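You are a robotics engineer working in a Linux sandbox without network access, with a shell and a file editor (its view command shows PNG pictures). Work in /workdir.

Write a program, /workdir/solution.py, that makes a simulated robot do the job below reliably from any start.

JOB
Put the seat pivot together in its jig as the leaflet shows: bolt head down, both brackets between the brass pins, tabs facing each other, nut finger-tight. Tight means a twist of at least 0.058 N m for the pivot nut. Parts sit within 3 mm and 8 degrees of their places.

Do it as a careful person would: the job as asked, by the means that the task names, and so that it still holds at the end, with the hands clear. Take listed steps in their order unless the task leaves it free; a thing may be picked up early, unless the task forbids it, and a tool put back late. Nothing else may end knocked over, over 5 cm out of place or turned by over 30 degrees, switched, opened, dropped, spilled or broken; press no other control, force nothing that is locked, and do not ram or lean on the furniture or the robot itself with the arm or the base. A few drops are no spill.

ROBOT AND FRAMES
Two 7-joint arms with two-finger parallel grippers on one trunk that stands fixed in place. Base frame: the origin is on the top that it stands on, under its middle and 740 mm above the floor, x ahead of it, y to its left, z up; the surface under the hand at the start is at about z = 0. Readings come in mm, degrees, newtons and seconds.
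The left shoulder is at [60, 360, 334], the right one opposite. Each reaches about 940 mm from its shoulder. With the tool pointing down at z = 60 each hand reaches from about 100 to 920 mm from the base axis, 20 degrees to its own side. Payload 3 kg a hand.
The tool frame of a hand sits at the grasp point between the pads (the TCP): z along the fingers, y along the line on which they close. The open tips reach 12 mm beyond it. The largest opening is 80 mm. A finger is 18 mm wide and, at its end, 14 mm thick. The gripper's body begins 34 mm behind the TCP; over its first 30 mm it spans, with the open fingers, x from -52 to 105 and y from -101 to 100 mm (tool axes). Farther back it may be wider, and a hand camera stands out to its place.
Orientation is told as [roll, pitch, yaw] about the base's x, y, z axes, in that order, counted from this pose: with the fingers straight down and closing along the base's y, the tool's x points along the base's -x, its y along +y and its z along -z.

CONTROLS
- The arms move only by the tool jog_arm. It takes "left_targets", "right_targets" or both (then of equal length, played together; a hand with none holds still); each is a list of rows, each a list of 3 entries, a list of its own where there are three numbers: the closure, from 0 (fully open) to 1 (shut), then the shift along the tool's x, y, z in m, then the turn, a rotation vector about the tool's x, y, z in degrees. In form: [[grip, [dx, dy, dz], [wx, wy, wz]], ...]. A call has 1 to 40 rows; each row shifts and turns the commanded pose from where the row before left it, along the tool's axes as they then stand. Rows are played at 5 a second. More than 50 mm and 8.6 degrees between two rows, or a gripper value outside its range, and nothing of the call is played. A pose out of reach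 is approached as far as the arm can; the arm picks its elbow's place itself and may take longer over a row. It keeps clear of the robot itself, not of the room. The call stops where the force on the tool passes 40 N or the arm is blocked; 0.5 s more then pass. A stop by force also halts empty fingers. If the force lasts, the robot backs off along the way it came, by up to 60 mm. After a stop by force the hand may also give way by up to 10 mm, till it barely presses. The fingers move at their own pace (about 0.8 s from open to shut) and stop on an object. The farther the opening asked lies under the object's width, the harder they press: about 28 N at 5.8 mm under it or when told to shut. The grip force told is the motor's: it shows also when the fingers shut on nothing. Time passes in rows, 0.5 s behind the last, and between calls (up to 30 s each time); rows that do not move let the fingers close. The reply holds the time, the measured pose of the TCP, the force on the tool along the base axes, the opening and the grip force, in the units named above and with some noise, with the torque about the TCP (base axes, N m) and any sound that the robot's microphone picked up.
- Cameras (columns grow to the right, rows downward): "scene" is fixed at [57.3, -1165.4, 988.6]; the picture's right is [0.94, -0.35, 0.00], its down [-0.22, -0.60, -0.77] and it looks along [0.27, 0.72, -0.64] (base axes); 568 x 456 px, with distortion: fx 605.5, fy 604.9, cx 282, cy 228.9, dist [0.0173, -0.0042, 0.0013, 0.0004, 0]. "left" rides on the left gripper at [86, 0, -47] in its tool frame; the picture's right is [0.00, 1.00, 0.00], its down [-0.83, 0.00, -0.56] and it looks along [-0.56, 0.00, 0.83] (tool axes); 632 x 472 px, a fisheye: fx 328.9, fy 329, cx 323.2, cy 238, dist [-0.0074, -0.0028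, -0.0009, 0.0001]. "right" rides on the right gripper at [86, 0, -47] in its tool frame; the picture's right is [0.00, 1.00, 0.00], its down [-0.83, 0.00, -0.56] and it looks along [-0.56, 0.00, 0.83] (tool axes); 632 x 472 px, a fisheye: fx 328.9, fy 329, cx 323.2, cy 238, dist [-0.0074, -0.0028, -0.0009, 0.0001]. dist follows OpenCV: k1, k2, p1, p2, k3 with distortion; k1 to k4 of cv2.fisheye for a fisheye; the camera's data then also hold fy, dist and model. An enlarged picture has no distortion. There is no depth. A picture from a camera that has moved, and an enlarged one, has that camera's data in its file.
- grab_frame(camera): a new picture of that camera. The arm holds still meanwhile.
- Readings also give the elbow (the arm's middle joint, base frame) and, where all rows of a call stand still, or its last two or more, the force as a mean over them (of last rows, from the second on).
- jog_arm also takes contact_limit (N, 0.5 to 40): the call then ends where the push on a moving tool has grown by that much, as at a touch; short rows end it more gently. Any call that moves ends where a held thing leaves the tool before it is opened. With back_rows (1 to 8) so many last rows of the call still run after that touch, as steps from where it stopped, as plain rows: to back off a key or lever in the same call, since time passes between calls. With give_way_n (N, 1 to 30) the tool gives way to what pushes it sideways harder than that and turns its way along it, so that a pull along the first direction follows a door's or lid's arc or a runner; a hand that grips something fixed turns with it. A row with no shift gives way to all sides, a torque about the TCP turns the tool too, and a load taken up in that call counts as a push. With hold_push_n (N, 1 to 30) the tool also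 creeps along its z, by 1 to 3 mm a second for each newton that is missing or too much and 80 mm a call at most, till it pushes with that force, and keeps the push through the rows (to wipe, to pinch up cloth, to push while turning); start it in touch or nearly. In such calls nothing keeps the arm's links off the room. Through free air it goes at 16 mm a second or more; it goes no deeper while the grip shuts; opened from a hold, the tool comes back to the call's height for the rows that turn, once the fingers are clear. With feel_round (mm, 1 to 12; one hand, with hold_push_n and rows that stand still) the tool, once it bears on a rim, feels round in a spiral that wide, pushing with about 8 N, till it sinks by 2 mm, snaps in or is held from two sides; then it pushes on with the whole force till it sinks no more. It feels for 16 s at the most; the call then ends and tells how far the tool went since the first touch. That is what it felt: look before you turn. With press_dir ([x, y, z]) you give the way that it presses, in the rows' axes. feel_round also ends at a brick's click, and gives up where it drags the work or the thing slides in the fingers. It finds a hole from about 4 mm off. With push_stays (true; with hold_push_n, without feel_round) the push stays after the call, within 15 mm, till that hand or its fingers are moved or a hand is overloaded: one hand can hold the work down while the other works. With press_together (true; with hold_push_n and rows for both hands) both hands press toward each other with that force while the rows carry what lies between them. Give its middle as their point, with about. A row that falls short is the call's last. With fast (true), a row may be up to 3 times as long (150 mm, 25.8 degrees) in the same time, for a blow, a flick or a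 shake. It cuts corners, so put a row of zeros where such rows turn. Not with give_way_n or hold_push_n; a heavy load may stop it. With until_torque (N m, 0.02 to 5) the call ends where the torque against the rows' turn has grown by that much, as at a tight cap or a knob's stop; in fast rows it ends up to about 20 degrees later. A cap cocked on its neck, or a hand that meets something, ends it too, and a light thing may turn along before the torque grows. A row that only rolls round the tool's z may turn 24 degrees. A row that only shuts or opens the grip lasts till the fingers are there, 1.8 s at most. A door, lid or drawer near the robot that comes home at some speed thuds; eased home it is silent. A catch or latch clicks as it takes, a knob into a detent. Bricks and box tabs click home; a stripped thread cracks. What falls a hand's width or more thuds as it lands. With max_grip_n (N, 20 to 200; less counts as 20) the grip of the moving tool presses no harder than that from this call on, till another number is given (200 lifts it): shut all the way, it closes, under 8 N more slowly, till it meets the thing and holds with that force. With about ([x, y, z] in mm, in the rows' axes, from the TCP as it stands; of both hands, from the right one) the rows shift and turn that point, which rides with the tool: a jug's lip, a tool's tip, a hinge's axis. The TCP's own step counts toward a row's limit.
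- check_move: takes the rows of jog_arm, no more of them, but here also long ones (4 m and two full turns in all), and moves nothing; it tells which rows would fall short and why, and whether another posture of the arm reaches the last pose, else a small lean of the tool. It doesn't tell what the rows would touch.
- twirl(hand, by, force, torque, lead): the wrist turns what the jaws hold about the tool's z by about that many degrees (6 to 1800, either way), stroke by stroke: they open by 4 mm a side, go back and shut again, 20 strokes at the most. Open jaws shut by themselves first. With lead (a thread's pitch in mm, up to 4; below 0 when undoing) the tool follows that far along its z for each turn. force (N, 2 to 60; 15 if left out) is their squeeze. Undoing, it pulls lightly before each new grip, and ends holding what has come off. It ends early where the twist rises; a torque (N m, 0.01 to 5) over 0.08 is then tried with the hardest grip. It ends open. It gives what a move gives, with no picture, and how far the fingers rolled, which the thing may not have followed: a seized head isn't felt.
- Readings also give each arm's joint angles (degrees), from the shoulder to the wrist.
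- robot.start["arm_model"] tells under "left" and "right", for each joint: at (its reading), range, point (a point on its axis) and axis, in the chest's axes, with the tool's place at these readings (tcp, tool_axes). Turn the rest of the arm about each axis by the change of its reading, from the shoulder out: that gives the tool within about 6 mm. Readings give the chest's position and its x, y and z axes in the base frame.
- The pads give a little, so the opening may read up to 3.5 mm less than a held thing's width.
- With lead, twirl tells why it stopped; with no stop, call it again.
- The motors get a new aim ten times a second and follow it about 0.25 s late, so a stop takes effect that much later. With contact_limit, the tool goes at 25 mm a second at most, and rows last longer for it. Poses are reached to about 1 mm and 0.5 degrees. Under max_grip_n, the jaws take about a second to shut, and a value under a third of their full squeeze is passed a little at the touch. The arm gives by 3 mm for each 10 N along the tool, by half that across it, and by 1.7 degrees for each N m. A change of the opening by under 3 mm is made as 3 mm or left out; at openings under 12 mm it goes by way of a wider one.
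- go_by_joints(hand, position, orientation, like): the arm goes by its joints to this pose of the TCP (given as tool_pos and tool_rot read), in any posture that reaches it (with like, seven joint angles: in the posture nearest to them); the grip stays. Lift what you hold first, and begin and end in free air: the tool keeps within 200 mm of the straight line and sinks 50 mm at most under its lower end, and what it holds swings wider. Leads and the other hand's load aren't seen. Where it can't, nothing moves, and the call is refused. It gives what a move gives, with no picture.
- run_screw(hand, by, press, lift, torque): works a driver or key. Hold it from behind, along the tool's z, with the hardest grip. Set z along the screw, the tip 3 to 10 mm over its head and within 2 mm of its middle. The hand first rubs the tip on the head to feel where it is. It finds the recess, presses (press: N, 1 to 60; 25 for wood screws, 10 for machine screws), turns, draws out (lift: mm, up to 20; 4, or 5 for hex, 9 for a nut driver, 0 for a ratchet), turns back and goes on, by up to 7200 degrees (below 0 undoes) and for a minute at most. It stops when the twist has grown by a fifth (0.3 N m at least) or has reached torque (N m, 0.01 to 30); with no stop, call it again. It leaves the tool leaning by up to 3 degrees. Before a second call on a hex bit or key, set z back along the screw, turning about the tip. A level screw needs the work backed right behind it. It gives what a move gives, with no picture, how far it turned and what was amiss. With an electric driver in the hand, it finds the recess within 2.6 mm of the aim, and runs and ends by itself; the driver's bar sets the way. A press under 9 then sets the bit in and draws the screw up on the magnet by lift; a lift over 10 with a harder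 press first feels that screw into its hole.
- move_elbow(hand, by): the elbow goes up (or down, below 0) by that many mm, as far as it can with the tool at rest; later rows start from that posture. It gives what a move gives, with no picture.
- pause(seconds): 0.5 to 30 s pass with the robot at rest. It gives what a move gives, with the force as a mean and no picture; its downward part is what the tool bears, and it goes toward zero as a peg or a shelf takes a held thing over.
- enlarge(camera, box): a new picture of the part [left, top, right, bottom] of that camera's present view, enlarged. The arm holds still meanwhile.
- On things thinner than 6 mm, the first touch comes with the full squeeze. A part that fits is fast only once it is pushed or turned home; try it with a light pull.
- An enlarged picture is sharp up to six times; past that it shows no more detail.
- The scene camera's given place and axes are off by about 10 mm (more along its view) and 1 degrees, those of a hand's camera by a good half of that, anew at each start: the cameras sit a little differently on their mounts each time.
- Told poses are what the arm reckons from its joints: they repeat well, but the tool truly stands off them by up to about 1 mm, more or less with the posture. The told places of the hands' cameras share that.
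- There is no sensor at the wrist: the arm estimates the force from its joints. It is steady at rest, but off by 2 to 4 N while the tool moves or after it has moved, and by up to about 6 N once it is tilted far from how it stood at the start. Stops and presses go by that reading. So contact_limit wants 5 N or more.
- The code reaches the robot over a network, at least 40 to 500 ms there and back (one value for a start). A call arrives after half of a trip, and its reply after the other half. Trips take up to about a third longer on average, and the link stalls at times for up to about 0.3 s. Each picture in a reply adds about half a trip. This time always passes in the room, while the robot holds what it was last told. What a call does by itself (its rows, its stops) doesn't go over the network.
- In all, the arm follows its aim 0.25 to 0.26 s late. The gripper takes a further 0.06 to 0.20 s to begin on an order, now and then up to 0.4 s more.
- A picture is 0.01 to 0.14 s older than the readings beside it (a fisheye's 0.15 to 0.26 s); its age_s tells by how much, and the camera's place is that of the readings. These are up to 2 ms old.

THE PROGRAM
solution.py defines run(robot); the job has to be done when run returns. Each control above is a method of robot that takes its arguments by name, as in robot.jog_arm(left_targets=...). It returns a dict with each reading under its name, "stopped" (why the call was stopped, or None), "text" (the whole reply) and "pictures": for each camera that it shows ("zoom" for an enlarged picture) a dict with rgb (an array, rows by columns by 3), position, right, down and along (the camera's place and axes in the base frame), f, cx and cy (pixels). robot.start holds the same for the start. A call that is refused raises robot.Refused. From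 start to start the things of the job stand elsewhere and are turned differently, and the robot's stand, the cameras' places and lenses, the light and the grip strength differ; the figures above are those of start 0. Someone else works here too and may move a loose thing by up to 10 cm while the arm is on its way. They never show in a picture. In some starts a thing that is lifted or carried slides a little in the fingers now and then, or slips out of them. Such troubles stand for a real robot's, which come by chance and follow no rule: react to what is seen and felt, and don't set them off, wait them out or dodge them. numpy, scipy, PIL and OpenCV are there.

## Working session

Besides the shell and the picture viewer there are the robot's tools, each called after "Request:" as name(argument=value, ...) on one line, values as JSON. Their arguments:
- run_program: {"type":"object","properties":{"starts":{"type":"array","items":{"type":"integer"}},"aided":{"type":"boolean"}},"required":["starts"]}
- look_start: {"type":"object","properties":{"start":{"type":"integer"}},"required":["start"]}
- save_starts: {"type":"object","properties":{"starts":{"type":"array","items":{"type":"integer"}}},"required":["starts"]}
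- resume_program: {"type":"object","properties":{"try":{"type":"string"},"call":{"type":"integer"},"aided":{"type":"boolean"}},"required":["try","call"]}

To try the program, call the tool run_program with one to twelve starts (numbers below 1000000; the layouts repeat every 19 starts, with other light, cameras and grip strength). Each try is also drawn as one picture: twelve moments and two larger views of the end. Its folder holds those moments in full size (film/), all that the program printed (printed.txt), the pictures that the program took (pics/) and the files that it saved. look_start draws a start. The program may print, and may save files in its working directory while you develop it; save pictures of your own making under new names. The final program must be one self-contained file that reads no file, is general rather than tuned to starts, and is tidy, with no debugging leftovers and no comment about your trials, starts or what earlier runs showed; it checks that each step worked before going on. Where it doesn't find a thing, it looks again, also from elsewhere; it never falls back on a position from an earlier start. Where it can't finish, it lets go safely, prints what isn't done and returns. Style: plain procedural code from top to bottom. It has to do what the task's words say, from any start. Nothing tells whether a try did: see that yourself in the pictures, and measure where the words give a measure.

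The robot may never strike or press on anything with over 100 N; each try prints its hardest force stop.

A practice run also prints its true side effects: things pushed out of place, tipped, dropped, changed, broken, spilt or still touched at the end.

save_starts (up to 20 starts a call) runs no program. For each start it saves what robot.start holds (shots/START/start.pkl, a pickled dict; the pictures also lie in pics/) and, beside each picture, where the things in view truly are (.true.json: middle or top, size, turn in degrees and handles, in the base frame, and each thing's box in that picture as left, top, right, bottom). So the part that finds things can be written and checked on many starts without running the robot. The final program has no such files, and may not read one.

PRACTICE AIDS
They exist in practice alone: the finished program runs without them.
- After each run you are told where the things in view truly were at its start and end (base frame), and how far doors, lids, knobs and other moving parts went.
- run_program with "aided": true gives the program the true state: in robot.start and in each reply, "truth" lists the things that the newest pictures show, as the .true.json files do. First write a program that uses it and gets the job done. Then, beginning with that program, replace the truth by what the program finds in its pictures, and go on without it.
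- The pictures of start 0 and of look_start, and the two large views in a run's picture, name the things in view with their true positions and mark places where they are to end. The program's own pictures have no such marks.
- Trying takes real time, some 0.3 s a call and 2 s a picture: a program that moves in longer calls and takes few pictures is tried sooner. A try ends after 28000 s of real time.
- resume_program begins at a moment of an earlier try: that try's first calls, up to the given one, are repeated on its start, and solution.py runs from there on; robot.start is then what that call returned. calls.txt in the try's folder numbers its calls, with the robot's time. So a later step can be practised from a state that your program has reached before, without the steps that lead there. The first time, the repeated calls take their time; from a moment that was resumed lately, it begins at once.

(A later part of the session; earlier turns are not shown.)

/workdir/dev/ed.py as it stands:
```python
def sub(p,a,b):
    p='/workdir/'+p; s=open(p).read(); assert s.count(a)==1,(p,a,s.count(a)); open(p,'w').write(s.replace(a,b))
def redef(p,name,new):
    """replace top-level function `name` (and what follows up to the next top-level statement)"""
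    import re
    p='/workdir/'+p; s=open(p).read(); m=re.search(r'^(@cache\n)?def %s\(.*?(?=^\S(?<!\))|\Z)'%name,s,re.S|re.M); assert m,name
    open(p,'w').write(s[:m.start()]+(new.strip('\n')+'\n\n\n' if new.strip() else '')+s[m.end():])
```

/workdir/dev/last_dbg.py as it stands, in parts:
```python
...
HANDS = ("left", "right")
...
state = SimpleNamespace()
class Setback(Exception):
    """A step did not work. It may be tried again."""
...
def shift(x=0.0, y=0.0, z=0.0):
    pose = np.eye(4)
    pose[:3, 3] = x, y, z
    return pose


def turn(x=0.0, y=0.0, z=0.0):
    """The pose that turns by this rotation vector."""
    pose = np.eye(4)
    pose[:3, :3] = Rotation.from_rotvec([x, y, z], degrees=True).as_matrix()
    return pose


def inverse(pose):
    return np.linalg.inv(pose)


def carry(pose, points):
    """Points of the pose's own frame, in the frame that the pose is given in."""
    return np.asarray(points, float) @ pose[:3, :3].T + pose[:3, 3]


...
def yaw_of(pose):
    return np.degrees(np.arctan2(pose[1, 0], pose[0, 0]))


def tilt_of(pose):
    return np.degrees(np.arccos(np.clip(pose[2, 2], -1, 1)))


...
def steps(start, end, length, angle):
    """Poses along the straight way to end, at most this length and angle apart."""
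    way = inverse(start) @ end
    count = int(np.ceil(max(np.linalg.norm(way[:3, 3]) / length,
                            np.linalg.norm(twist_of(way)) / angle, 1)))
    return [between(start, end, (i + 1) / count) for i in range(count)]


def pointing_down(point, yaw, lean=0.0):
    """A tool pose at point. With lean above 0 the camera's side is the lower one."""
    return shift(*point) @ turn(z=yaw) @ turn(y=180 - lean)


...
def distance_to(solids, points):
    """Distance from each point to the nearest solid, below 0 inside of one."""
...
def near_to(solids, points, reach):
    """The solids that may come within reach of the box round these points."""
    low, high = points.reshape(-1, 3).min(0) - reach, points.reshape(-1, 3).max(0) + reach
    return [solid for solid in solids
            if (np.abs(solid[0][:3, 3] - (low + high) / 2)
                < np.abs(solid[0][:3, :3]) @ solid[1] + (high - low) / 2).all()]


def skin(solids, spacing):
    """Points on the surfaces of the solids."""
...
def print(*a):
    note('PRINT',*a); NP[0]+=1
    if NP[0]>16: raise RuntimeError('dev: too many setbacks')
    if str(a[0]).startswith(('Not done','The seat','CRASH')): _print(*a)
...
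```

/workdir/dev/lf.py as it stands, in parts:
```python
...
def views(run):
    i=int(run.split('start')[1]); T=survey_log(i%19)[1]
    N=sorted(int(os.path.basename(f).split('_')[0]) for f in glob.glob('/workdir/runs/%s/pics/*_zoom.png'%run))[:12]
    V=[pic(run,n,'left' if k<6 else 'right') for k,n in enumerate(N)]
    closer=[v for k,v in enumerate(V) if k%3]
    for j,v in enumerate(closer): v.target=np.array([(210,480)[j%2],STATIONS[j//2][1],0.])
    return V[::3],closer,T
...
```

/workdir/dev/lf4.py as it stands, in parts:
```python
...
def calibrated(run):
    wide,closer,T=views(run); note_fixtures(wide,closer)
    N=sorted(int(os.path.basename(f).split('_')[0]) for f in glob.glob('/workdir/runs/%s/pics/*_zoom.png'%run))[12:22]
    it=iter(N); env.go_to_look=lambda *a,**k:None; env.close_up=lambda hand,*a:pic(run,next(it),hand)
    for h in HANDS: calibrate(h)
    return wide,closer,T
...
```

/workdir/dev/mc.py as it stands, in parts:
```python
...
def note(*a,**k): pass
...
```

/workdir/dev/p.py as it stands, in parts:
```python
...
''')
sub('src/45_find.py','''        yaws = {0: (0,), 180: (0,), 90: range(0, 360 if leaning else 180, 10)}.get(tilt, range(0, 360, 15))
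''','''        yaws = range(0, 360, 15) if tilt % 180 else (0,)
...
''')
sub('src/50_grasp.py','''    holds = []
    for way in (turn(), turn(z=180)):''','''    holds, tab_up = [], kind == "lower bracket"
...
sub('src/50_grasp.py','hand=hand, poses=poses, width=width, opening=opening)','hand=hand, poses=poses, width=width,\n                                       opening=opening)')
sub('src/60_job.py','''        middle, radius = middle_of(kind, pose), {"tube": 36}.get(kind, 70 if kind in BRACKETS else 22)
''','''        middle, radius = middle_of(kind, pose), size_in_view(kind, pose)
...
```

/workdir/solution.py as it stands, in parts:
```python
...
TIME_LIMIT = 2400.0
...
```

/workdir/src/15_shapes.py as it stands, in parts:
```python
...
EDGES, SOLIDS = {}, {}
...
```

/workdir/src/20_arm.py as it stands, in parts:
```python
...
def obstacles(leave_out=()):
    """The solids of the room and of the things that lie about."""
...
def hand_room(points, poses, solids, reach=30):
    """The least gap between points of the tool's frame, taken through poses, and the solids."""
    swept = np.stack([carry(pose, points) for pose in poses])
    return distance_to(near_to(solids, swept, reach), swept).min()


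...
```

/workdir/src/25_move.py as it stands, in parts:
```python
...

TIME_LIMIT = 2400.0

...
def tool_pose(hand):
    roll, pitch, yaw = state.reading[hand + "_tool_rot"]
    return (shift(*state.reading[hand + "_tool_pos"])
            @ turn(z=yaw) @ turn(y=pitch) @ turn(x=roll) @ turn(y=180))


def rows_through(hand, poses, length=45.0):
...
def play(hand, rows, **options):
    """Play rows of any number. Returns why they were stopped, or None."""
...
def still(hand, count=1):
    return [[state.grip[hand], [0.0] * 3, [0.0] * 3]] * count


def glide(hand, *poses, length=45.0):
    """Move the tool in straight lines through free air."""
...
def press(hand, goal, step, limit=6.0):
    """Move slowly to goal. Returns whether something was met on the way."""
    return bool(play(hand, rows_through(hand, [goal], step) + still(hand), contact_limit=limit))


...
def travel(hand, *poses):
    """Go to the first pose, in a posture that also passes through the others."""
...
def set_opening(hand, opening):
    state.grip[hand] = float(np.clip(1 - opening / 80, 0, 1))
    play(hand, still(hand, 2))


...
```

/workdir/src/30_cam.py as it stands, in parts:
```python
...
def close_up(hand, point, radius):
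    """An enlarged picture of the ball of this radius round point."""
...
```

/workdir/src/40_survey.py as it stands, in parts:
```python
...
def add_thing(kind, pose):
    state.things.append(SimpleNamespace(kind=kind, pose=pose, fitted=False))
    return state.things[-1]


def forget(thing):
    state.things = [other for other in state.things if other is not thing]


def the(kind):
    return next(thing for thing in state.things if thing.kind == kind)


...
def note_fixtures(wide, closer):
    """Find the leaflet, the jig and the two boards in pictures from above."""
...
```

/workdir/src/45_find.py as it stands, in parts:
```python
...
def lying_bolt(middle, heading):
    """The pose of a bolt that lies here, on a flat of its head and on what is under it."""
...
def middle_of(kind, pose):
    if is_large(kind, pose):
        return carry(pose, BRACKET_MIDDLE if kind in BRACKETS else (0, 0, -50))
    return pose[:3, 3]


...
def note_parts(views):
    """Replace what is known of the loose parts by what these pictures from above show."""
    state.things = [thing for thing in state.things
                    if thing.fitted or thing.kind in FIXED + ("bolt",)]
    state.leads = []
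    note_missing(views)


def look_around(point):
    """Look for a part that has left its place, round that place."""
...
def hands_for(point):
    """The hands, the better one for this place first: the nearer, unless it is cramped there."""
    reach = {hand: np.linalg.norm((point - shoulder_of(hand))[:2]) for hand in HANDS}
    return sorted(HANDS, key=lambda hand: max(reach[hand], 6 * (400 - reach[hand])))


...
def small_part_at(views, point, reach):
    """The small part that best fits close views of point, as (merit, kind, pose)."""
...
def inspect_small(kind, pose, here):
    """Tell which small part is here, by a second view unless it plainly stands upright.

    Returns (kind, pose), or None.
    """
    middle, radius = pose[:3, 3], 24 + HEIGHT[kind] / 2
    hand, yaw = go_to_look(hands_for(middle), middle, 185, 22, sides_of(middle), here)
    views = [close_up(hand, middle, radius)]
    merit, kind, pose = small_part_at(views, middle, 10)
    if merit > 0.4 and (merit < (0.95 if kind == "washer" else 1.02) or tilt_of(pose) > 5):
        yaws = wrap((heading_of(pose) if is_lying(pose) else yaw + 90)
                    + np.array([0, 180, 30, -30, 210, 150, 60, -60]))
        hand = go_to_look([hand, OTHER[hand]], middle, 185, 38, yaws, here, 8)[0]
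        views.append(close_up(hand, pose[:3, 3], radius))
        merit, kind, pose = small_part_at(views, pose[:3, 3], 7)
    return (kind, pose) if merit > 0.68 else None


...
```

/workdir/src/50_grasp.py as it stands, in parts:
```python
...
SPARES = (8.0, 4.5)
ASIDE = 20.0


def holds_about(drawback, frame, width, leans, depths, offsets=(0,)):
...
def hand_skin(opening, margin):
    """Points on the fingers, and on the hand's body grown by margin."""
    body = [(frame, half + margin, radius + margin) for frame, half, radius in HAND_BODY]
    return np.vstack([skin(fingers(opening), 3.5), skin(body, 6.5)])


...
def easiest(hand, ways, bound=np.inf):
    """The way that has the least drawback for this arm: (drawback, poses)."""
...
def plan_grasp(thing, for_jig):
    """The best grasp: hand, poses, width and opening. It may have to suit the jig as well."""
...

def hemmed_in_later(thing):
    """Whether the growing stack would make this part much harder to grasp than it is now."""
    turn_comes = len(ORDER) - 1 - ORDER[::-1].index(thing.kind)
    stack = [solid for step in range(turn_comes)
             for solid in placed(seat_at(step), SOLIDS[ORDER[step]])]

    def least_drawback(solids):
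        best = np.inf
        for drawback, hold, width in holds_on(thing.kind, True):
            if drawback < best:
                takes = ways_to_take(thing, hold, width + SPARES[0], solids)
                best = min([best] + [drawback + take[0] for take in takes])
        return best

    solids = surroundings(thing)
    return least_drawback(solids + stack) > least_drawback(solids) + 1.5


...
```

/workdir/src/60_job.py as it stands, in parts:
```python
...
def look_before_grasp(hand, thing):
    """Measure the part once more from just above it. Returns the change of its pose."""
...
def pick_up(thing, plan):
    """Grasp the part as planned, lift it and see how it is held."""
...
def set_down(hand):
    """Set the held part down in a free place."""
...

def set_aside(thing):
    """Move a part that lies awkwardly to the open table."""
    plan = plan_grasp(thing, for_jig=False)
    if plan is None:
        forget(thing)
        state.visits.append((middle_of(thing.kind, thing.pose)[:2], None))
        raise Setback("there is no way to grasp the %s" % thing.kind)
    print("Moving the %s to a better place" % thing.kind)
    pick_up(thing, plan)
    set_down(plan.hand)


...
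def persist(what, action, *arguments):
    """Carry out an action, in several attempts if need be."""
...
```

```bash
cd /workdir; cat dev/dbg.py; cat dev/build.py; sed -n 100,135p runs/054_start118/calls.txt | tr '\n' ';'; sed -n '/^def hand_points/,/^def open_air/p' src/20_arm.py; sed -n '/^def arc/,/^def /p;/^def skin/,/^def /p' src/1*.py
```

```text
import pickle,time,os,traceback,sys
SEEN=set(); LOG=[]; CALLS=[0]; T0=time.time()
np.set_printoptions(precision=2,suppress=True,linewidth=170)
def _fmt(a): return '%.2f'%a if isinstance(a,float) else str(a)
def _draw(view,items):
    im=(255*(view.rgb/255.)**.7).astype(np.uint8).copy()
    for j,(kind,pose) in enumerate(items):
        e=shown_edges(view,kind,pose,[])
        for u in pixels_of(view,carry(pose,e[:,:3])): cv2.circle(im,(int(u[0]*16),int(u[1]*16)),14,[(0,255,0),(255,0,255)][j%2],-1,cv2.LINE_AA,4)
    return im
def note(*a,view=None,items=()):
    tag=''
    if view is not None:
        os.makedirs('n',exist_ok=True); n=len(LOG); LOG.append(1); tag='[%d]'%n
        cv2.imwrite('n/%03d.jpg'%n,_draw(view,items)[...,::-1])
        pickle.dump(({k:x for k,x in vars(view).items() if k!='maps'},items,dict(state.mount),[vars(t) for t in state.things],a),open('n/%03d.pkl'%n,'wb'))
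    open('notes.txt','a').write(' '.join(['c%d %.0fs'%(CALLS[0],state.reading['clock']),tag]+[_fmt(x) for x in a])+'\n')
_print=print
NP=[0]
def print(*a):
    note('PRINT',*a); NP[0]+=1
    if NP[0]>16: raise RuntimeError('dev: too many setbacks')
    if str(a[0]).startswith(('Not done','The seat','CRASH')): _print(*a)
_command=command
def command(name,**a):
    r=_command(name,**a); CALLS[0]+=1
    for t in r.get('truth') or []:
        k=(t['name'],tuple(np.round(t.get('centre',[0])).astype(int)),round(t.get('tilt',0)/5)*5)
        if k not in SEEN: SEEN.add(k); open('truth.txt','a').write('c%d %s %s yaw %.0f tilt %.0f\n'%(CALLS[0],t['name'],[int(x) for x in k[1]],t.get('yaw',0),t.get('tilt',0)))
    if r.get('stopped') and name!='twirl' and 'contact_limit' not in a: note('STOPPED',name,r['stopped'][:90],joints_of('left'),joints_of('right'),a.get('like',''))
    return r
def _snap(tag):
    pickle.dump({k:v for k,v in vars(state).items() if k not in('robot','reading')}|{'start':state.robot.start,'reading':{k:v for k,v in state.reading.items() if k!='pictures'}},open('state_%d.pkl'%CALLS[0],'wb')); note('=====',tag,'cpu %.0f real %.0f'%(time.process_time(),time.time()-T0))
_fit=fit
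def fit(step): _snap('fit '+ORDER[step]); return _fit(step)
_clear=clear_the_jig
def clear_the_jig(): _snap('clear'); return _clear()
_put_in_place=put_in_place
def put_in_place(hand): _snap('put '+hand); return _put_in_place(hand)
_run=run
def resume(robot):
    """dev: go on from the snapshot named in /workdir/resume.txt"""
    f=open('/workdir/resume.txt').read().strip(); d=pickle.load(open('/workdir/runs/'+f,'rb')); CALLS[0]=int(f.split('_')[-1][:-4])
    st=pickle.load(open('/workdir/shots/%d/start.pkl'%(int(f.split('start')[1].split('/')[0])%19),'rb'))
    class R:
        def __getattr__(s,k): return d.get('start',st) if k=='start' else getattr(robot,k)
    state.unreached={h:[] for h in HANDS}; state.lost_at=None; state.bumps=0; state.visits=[]; state.tight=False
    for k,v in d.items(): setattr(state,k,v)
    state.robot=R(); state.reading=robot.start if 'left_tool_pos' in robot.start else state.reading
    if os.path.exists('/workdir/exp.py'): return exec(open('/workdir/exp.py').read(),globals())
    for h in HANDS:
        if state.held[h] is not None:
            try: put_in_place(h); make_sure([t for t in state.things if t.fitted][-1])
            except Setback as e: print(e); recover()
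    if not steps_done(): persist('clearing',clear_the_jig)
    for step in range(steps_done(),9): persist(ORDER[step],fit,step)
    finish()
def run(robot):
    try: resume(robot) if robot.start['clock']>1 else _run(robot)
    except Exception: note(traceback.format_exc()[-900:]); _print('CRASH')
    note('END cpu %.0f real %.0f'%(time.process_time(),time.time()-T0))
import re,json
DROPS=json.load(open('/workdir/drops.json')).get(re.search(r'start(\d+)',os.getcwd()).group(1),[])
_by_joints=by_joints
def by_joints(hand,joints):
    r=_by_joints(hand,joints)
    if r and state.held[hand] is not None and steps_done() in DROPS and tool_pose(hand)[2,3]>100:
        DROPS.remove(steps_done()); way=tool_pose(hand)[:3,:3].T@unit((the('jig').pose-tool_pose(hand))[:3,3]*(1,1,0))*0.02
        state.grip[hand]=1-(state.held[hand].width+14)/80; note('FORCED DROP',state.held[hand].kind,tool_pose(hand)[:3,3])
        play(hand,[[state.grip[hand],way.tolist(),[0,0,0]]]*3); raise Setback('forced drop')
    return r
import sys,glob
def build(pats,extra=()):
    fs=sorted(f for p in pats for f in glob.glob(f'/workdir/src/{p}*.py'))
    return ''.join(open(f).read() for f in fs+list(extra))
if __name__=='__main__':
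    open('/workdir/solution.py','w').write(build(sys.argv[1].split(','),sys.argv[2:]).rstrip()+'\n')
if __name__=='__main__':
    import ast,collections
    src=build(sys.argv[1].split(',')); names=collections.Counter()
    for n in ast.parse(src).body:
        if isinstance(n,(ast.FunctionDef,ast.ClassDef)): names[n.name]+=1
        if isinstance(n,ast.Assign):
            for t in n.targets:
                for x in ast.walk(t):
                    if isinstance(x,ast.Name): names[x.id]+=1
    print('dups',[k for k,v in names.items() if v>1])
100 191.3 s jog_arm;101 192.6 s jog_arm;102 195.2 s jog_arm;103 198.3 s go_by_joints;104 199.3 s go_by_joints;105 201.9 s go_by_joints;106 204.8 s go_by_joints;107 207.4 s go_by_joints;108 208.3 s go_by_joints;109 212.0 s go_by_joints;110 215.6 s go_by_joints;111 216.4 s jog_arm;112 216.5 s enlarge;113 223.0 s go_by_joints;114 223.8 s jog_arm;115 224.0 s enlarge;116 227.6 s go_by_joints;117 228.4 s jog_arm;118 228.6 s enlarge;119 235.2 s go_by_joints;120 238.5 s go_by_joints;121 241.2 s go_by_joints;122 243.2 s go_by_joints;123 245.4 s go_by_joints;124 246.2 s jog_arm;125 246.3 s enlarge;126 249.2 s go_by_joints;127 250.0 s jog_arm;128 250.2 s enlarge;129 254.9 s go_by_joints;130 257.4 s go_by_joints;131 260.4 s go_by_joints;132 263.1 s go_by_joints;133 265.6 s go_by_joints;134 267.2 s jog_arm;135 267.3 s enlarge;def hand_points(hand, spacing):
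    """Points on the hand and on what it holds, in the tool's frame."""
    solids = HAND_BODY + fingers(state.reading[hand + "_finger_gap"])
    if state.held[hand] is not None:
        solids = solids + placed(state.held[hand].pose, SOLIDS[state.held[hand].kind])
    return skin(solids, spacing)


def gap_to_feet(points, height, radius):
    """How far points are from a ball at this height in either arm's foot."""
    feet = [shoulder_of(hand) * (1, 1, 0) + height * UP for hand in HANDS]
    return np.minimum(*(np.linalg.norm(points - foot, axis=-1) for foot in feet)) - radius


def arm_room(hand, joints, with_hand=False):
    """For rows of joint angles, two least gaps: to the room, and to the robot itself.

    Without the hand it is a plan's check, in which the twin counts as parked.
    """
    middles, radii = link_balls(hand, joints)
    axes, points = chain(hand, joints)

    def with_outline(outline):
        tool = np.einsum("nij,kj->nki", axes[6], outline) + points[6][:, None]
        return np.concatenate([middles[:, 5:], tool], 1), np.r_[radii[5:], np.zeros(len(outline))]

    moving, sizes = with_outline(hand_points(hand, 12) if with_hand else np.zeros((0, 3)))
    solids = near_to(obstacles(), moving, 120)
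    to_room = np.minimum(distance_to(solids, moving), moving[..., 2]) - sizes
    moving, sizes = with_outline(hand_points(hand, 25 if with_hand else 45))
    twin = joints_of(OTHER[hand]) if with_hand else PARKED
    balls = list(zip(link_balls(OTHER[hand], twin[None])[0][0], radii))[1:]
    balls.append((carry(pose_at(OTHER[hand], twin), (0, 0, -60)), 115))
    to_robot = [np.linalg.norm(moving - middle, axis=2) - sizes - radius - TWIN_MARGIN
                for middle, radius in balls]
    to_robot += [np.linalg.norm(moving[:, 7:] - middles[:, i, None], axis=2) - sizes[7:] - radii[i]
                 for i in range(1, 7)]
    to_robot += [gap_to_feet(moving, 54, 91) - sizes, gap_to_feet(points[6][:, None], 15, 126)]
    return np.c_[to_room.min(1), np.hstack(to_robot).min(1)]


def hand_room(points, poses, solids, reach=30):
    """The least gap between points of the tool's frame, taken through poses, and the solids."""
    swept = np.stack([carry(pose, points) for pose in poses])
    return distance_to(near_to(solids, swept, reach), swept).min()


def open_air(hand, pose):
def skin(solids, spacing):
    """Points on the surfaces of the solids."""
    points = [np.zeros((0, 3))]
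    for frame, half, radius in solids:
        axes = [np.linspace(-h, h, int(np.ceil(2 * h / spacing)) + 1) for h in half]
        grid = np.stack(np.meshgrid(*axes), -1).reshape(-1, 3)
        grid = grid[(np.abs(grid) > half - 1e-6).any(1)]
        core = np.clip(grid[:, :2], radius - half[:2], half[:2] - radius)
        out = grid[:, :2] - core
        length = np.linalg.norm(out, axis=1, keepdims=True)
        grid[:, :2] = core + out * np.minimum(1, radius / np.maximum(length, 1e-9))
        points.append(carry(frame, grid))
    return np.vstack(points)


# ---------------------------------------------------------------- shapes of the things
#
# Each kind of thing has SOLIDS, to keep clear of, and EDGES, to be found in pictures.
# A row of edges holds a point, the tangent there, the normals of the two faces that
# meet there, and 1 if it shows only as the outline of a round face.

UP = np.array([0.0, 0.0, 1.0])


def edge_rows(points, tangents, first, second, smooth=0.0):
def arc(middle, radius, start, end, count):
    angles = np.radians(np.linspace(start, end, count))
    return np.asarray(middle) + radius * np.c_[np.cos(angles), np.sin(angles)]


def rim(corners, height, spacing, face=UP):
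```

```bash
cd /workdir/dev; cat > e_drag.py <<'E'
from ed import *
sub('src/45_find.py','''        views.append(close_up(hand, pose[:3, 3], radius))
        merit, kind, pose = small_part_at(views, pose[:3, 3], 7)
''','''        strayed = np.linalg.norm((pose[:3, 3] - middle)[:2])
        places = [pose[:3, 3]] + [middle] * int(strayed > 7)
        views.append(close_up(hand, np.mean(places, 0), radius + strayed / 4))
        merit, kind, pose = max((small_part_at(views, place, 7) for place in places),
                                key=lambda sighting: sighting[0])
''')
sub('src/25_move.py','TIME_LIMIT = 2400.0','TIME_LIMIT = 3300.0')
sub('src/50_grasp.py','''def hemmed_in_later(thing):''','''def ways_to_drag(thing):
    """A list of (drawback, poses from above the part to the stroke's end), by which the shut
    fingertips bear on its top and draw it away from what it lies against."""
    points = carry(thing.pose, skin(SOLIDS[thing.kind], 2))
    heights = points[:, 2]
    crest = points[heights > heights.max() - 0.7]
    top = crest[np.linalg.norm(crest - crest.mean(0), axis=1).argmin()]
    body = points[heights > heights.min() + 0.3 * np.ptp(heights)]
    solids, ways = near_to(obstacles([thing]), top, 280), []
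    for heading in range(0, 360, 15):
        way = turn(z=heading)[:3, 0]
        gaps = [distance_to(solids, body + d * way).min() for d in (0, 4, 10, 20, 30, DRAG)]
        if min(gaps) < min(gaps[0], 1) - 0.3 or gaps[-1] < gaps[0] + 4:
            continue
        for yaw, lean, ahead in [(yaw, lean, ahead) for yaw in range(0, 360, 90)
                                 for lean in (0, -20) for ahead in (-5, 0, 6)]:
            touch = (pointing_down(top + ahead * way, heading + yaw, lean)
                     @ shift(z=-12 - 9 * np.tan(np.radians(abs(lean)))))
            poses = [shift(z=50) @ touch, touch, shift(*DRAG * way) @ touch]
            if hand_room(hand_skin(0, 2), steps(*poses[1:], 15, 8), solids, 2) > 1:
                ways.append((3 - 3 * gaps[-1] / DRAG + abs(lean) / 8 + (ahead + 5) / 12
                             + 0.5 * (yaw % 180 == 0), poses))
    return ways


def hemmed_in_later(thing):''')
sub('src/50_grasp.py','ASIDE = 20.0\n','ASIDE = 20.0\nDRAG = 42.0\n')
redef('src/60_job.py','set_aside','''
def drag_out(thing):
    """Draw a part that the fingers cannot get round into the open, under their tips."""
    middle, ways = middle_of(thing.kind, thing.pose), ways_to_drag(thing)
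    plans = [(*easiest(hand, ways), hand) for hand in hands_for(middle)]
    _, poses, hand = min(plans, key=lambda plan: plan[0])
    if poses is None:
        forget(thing)
        state.visits.append((middle[:2], None))
        raise Setback("there is no way to grasp the %s" % thing.kind)
    print("Drawing the %s out into the open" % thing.kind)
    stroke = poses[2] @ inverse(poses[1])
    travel(hand, *poses)
    play(hand, still(hand))
    touch = look_before_grasp(hand, thing) @ poses[1]
    set_opening(hand, 0)
    if not press(hand, shift(z=6) @ touch, 4):
        press(hand, shift(z=-4) @ touch, 1.0)
    note("touch", tool_pose(hand)[:3, 3] - touch[:3, 3], state.reading[hand + "_wrist_force"])
    play(hand, rows_through(hand, [stroke @ tool_pose(hand)], 2.5), hold_push_n=7)
    note("dragged", tool_pose(hand)[:3, 3] - touch[:3, 3], state.reading[hand + "_wrist_force"])
    forget(thing)
    glide(hand, shift(z=50) @ tool_pose(hand), length=12)
    set_opening(hand, 30)
    look_around(middle)


def set_aside(thing):
    """Move a part that lies awkwardly to the open table."""
    plan = plan_grasp(thing, for_jig=False)
    if plan is None:
        drag_out(thing)
        return
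    print("Moving the %s to a better place" % thing.kind)
    pick_up(thing, plan)
    set_down(plan.hand)
''')
E
python3 e_drag.py; cat > t118.py <<'E'
from lf4 import *
run='054_start118'
wide,closer,T=calibrated(run)
jig=the('jig').pose; note_fixtures(wide,closer); the('jig').pose=jig
note_parts(closer); forget(the('bolt'))
for t in state.things: print(t.kind,t.pose[:3,3],round(yaw_of(t.pose)),round(tilt_of(t.pose)))
d={k:v for k,v in vars(state).items() if k not in('robot','reading')}|{'start':state.robot.start,'reading':{k:v for k,v in state.reading.items() if k!='pictures'}}
pickle.dump(d,open('cache/s118.pkl','wb'))
for h in (90,-90):
    b=add_thing('bolt',lying_bolt(np.array([313,-150,5.]),h)); t=time.time(); w=ways_to_drag(b); print(len(w),time.time()-t)
    for hand in HANDS:
        c,p=easiest(hand,w); print(hand,c,p and (p[1][:3,3],p[2][:3,3]-p[1][:3,3],round(yaw_of(p[1])),round(tilt_of(p[1]))))
    forget(b)
E
python3 t118.py; cat ../drops.json; ls ../exp.py ../resume.txt; sed -n '/^def pointing_down/,/^def /p' ../src/*.py; ls -ld ../runs/054_start118
```

```text
leaflet [ 657.6 -198.2    0. ] -88 0
jig [ 370.5 -130.     0. ] -90 0
board [368.6 120.2   0. ] -90 0
rest [ 454.  -410.9    0. ] -71 0
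lower bracket [ 393.6 -323.4   21.5] -71 1
upper bracket [ 479.1 -577.3   14.4] -1 21
tube [206.   11.8  24. ] 0 0
spacer [ 219.8 -148.9    5.2] 0 0
washer [343.5 194.5  10.4] 0 0
spacer [430.8 292.7   5.3] 0 0
washer [343.4 140.   18.1] 0 0
nut [279.  -49.4   4.5] 53 0
80 2.0892302989959717
left 1.1650750494465387 (array([ 317.3, -198.3,   25.5]), array([-42.,   0.,   0.]), 180, 180)
right 3.356056987236807 (array([ 317.3, -198.3,   25.5]), array([-42.,   0.,   0.]), 180, 180)
98 1.9726719856262207
left 0.5900334175708374 (array([ 318.5, -100.4,   25.5]), array([-40.6, -10.9,   0. ]), 105, 180)
right 1.290353051916052 (array([ 318.5, -100.4,   25.5]), array([-40.6, -10.9,   0. ]), 105, 180)
{"19":[0,3,8],"22":[0,1,5,8],"24":[0,2,7,8]}
../resume.txt
def pointing_down(point, yaw, lean=0.0):
    """A tool pose at point. With lean above 0 the camera's side is the lower one."""
    return shift(*point) @ turn(z=yaw) @ turn(y=180 - lean)


def block(low, high, radius=0.0, pose=np.eye(4)):
drwxr-xr-x 4 agent agent 4096 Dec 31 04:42 ../runs/054_start118ls: cannot access '../exp.py': No such file or directory
```

```bash
cd /workdir; cp dev/cache/s118.pkl runs/054_start118/state_112.pkl; echo 054_start118/state_112.pkl > resume.txt
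cat > exp.py <<'E'
state.grip['left']=1-16/80
look_around(np.array([330.,-130,0]))
persist('bolt',fit,0)
E
python3 dev/build.py 0,1,2,3,4,5,6 dev/dbg.py
```

```text
dups ['EDGES', 'SOLIDS']
```

Request:
resume_program(try="054_start118", call=112)

```text
start 118: the program ran to its end; ended at 445 s after 116 calls; force stops 0; side effects: none; picture: runs/055_start118/film.png
truly, at the start (base frame, mm): pivot bolt middle [390.0, 195.0, 58.0], turned -90.0 degrees; lower hinge bracket middle [440.0, -341.0, 36.0], turned -71.0 degrees; leather pivot washer middle [344.0, 195.0, 18.0], turned -90.0 degrees; pivot spacer middle [432.0, 292.0, 6.0], turned -171.0 degrees; pivot tube middle [208.0, 12.0, 24.0], turned -71.0 degrees; pivot spacer middle [220.0, -149.0, 6.0], turned 80.0 degrees; leather pivot washer middle [344.0, 140.0, 18.0], turned -90.0 degrees; upper hinge bracket middle [513.0, -537.0, 8.0], turned -1.0 degrees; pivot nut middle [280.0, -49.0, 5.0], turned 56.0 degrees; leaflet middle [658.0, -198.0, 133.0], turned -89.0 degrees
truly, at the end (base frame, mm): pivot bolt middle [370.0, -130.0, 61.0], turned 31.0 degrees; lower hinge bracket middle [440.0, -341.0, 36.0], turned -71.0 degrees; leather pivot washer middle [344.0, 195.0, 18.0], turned -90.0 degrees; pivot spacer middle [432.0, 292.0, 6.0], turned -171.0 degrees; pivot tube middle [208.0, 12.0, 24.0], turned -71.0 degrees; pivot spacer middle [201.0, -138.0, 6.0], turned 69.0 degrees; leather pivot washer middle [344.0, 140.0, 18.0], turned -90.0 degrees; upper hinge bracket middle [513.0, -537.0, 8.0], turned -1.0 degrees; pivot nut middle [280.0, -49.0, 5.0], turned 56.0 degrees; hardware board middle [370.0, 120.0, 15.0], turned -90.0 degrees; leaflet middle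 [658.0, -198.0, 133.0], turned -89.0 degrees; bracket rest middle [454.0, -410.0, 21.0], turned -71.0 degrees
```

```bash
cd /workdir; python3 dev/final.py; d=$(ls -d runs/055*); cut -c1-190 $d/notes.txt | head -70
```

```text
2672 lines; 0 over 100; max 100 False
c115 219s [0] around
c115 219s  ===== fit bolt cpu 10 real 141
c121 235s [1] bolt [0.58] [314.98 -99.86   4.13] 91.73
c121 235s  grasp cost inf
c121 235s  PRINT Drawing the bolt out into the open
c131 263s [2] before grasp bolt 0.70 [-1.66 -0.15 -0.11]
c134 270s  touch [ 0.64 -0.6  -0.22] [0.8, -3.4, 3.7]
c135 274s  dragged [-38.36 -11.3   -0.62] [3.9, 0.7, 7.4]
c148 300s [3] around
c163 339s [4] bolt [0.58] [ 274.33 -110.57    4.72] 91.38
c163 339s  grasp cost 4.05
c163 339s  PRINT Moving the bolt to a better place
c171 355s [5] before grasp bolt 0.60 [ 0.02  0.23 -0.18]
c175 361s  at grasp [-0.43 -0.94 -0.68]
c178 365s [6] held bolt 0.55 [ 1.25  0.38 -0.27] [-0.12  0.43 -0.14] 6.40
c185 382s  set down [ 0.11 -0.76  0.14] [320.03 359.27 100.39] 0.26 95.25
c196 404s [7] bolt 0.47 [319.54 359.67 100.84]
c196 404s  grasp cost 1.52
c200 409s [8] before grasp bolt 0.62 [-0.15  0.14 -0.11]
c204 416s  at grasp [-0.04  0.21  0.04]
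c208 419s [9] held bolt 0.48 [-0.81  0.53 -0.26] [-0.63 -0.45  8.59] 7.80
c208 419s  ===== put right cpu 41 real 307
c214 430s [10] held bolt 0.54 [ 0.23 -0.62  0.09] [0.16 0.1  0.19] 7.80
c215 430s [11] jig 0.86 [ 370.3  -129.9     0.11] -90.13
c216 430s [12] pocket 0.69 [ 370.46 -129.97    0.11]
c221 439s  went to -6 [-0.16  0.   -4.84] [-1.9, -0.4, 3.0]
c223 439s [13] held bolt 0.57 [-0.3   0.21 -0.24] [-0.16 -0.2   1.39] 7.80
c223 439s  depth 5.08
c224 441s  seated 0.00 [-0.16  0.    0.56] [-1.9, -0.5, 3.0]
c227 444s [14] jig 0.83 [ 370.61 -130.05   -0.03] -90.16
c228 444s [15] on bolt bolt 0.65 0.42 [ 0.13 -0.2 ] 0.00
c228 444s  END cpu 44 real 336
```

```bash
cd /workdir; rm -f exp.py; python3 dev/final.py; cp solution.py dev/final_v7.py; grep -c "def drag_out" solution.py; grep -n "note(\|pickle\|open(" solution.py | head
```

```text
2672 lines; 0 over 100; max 100 False
1
```

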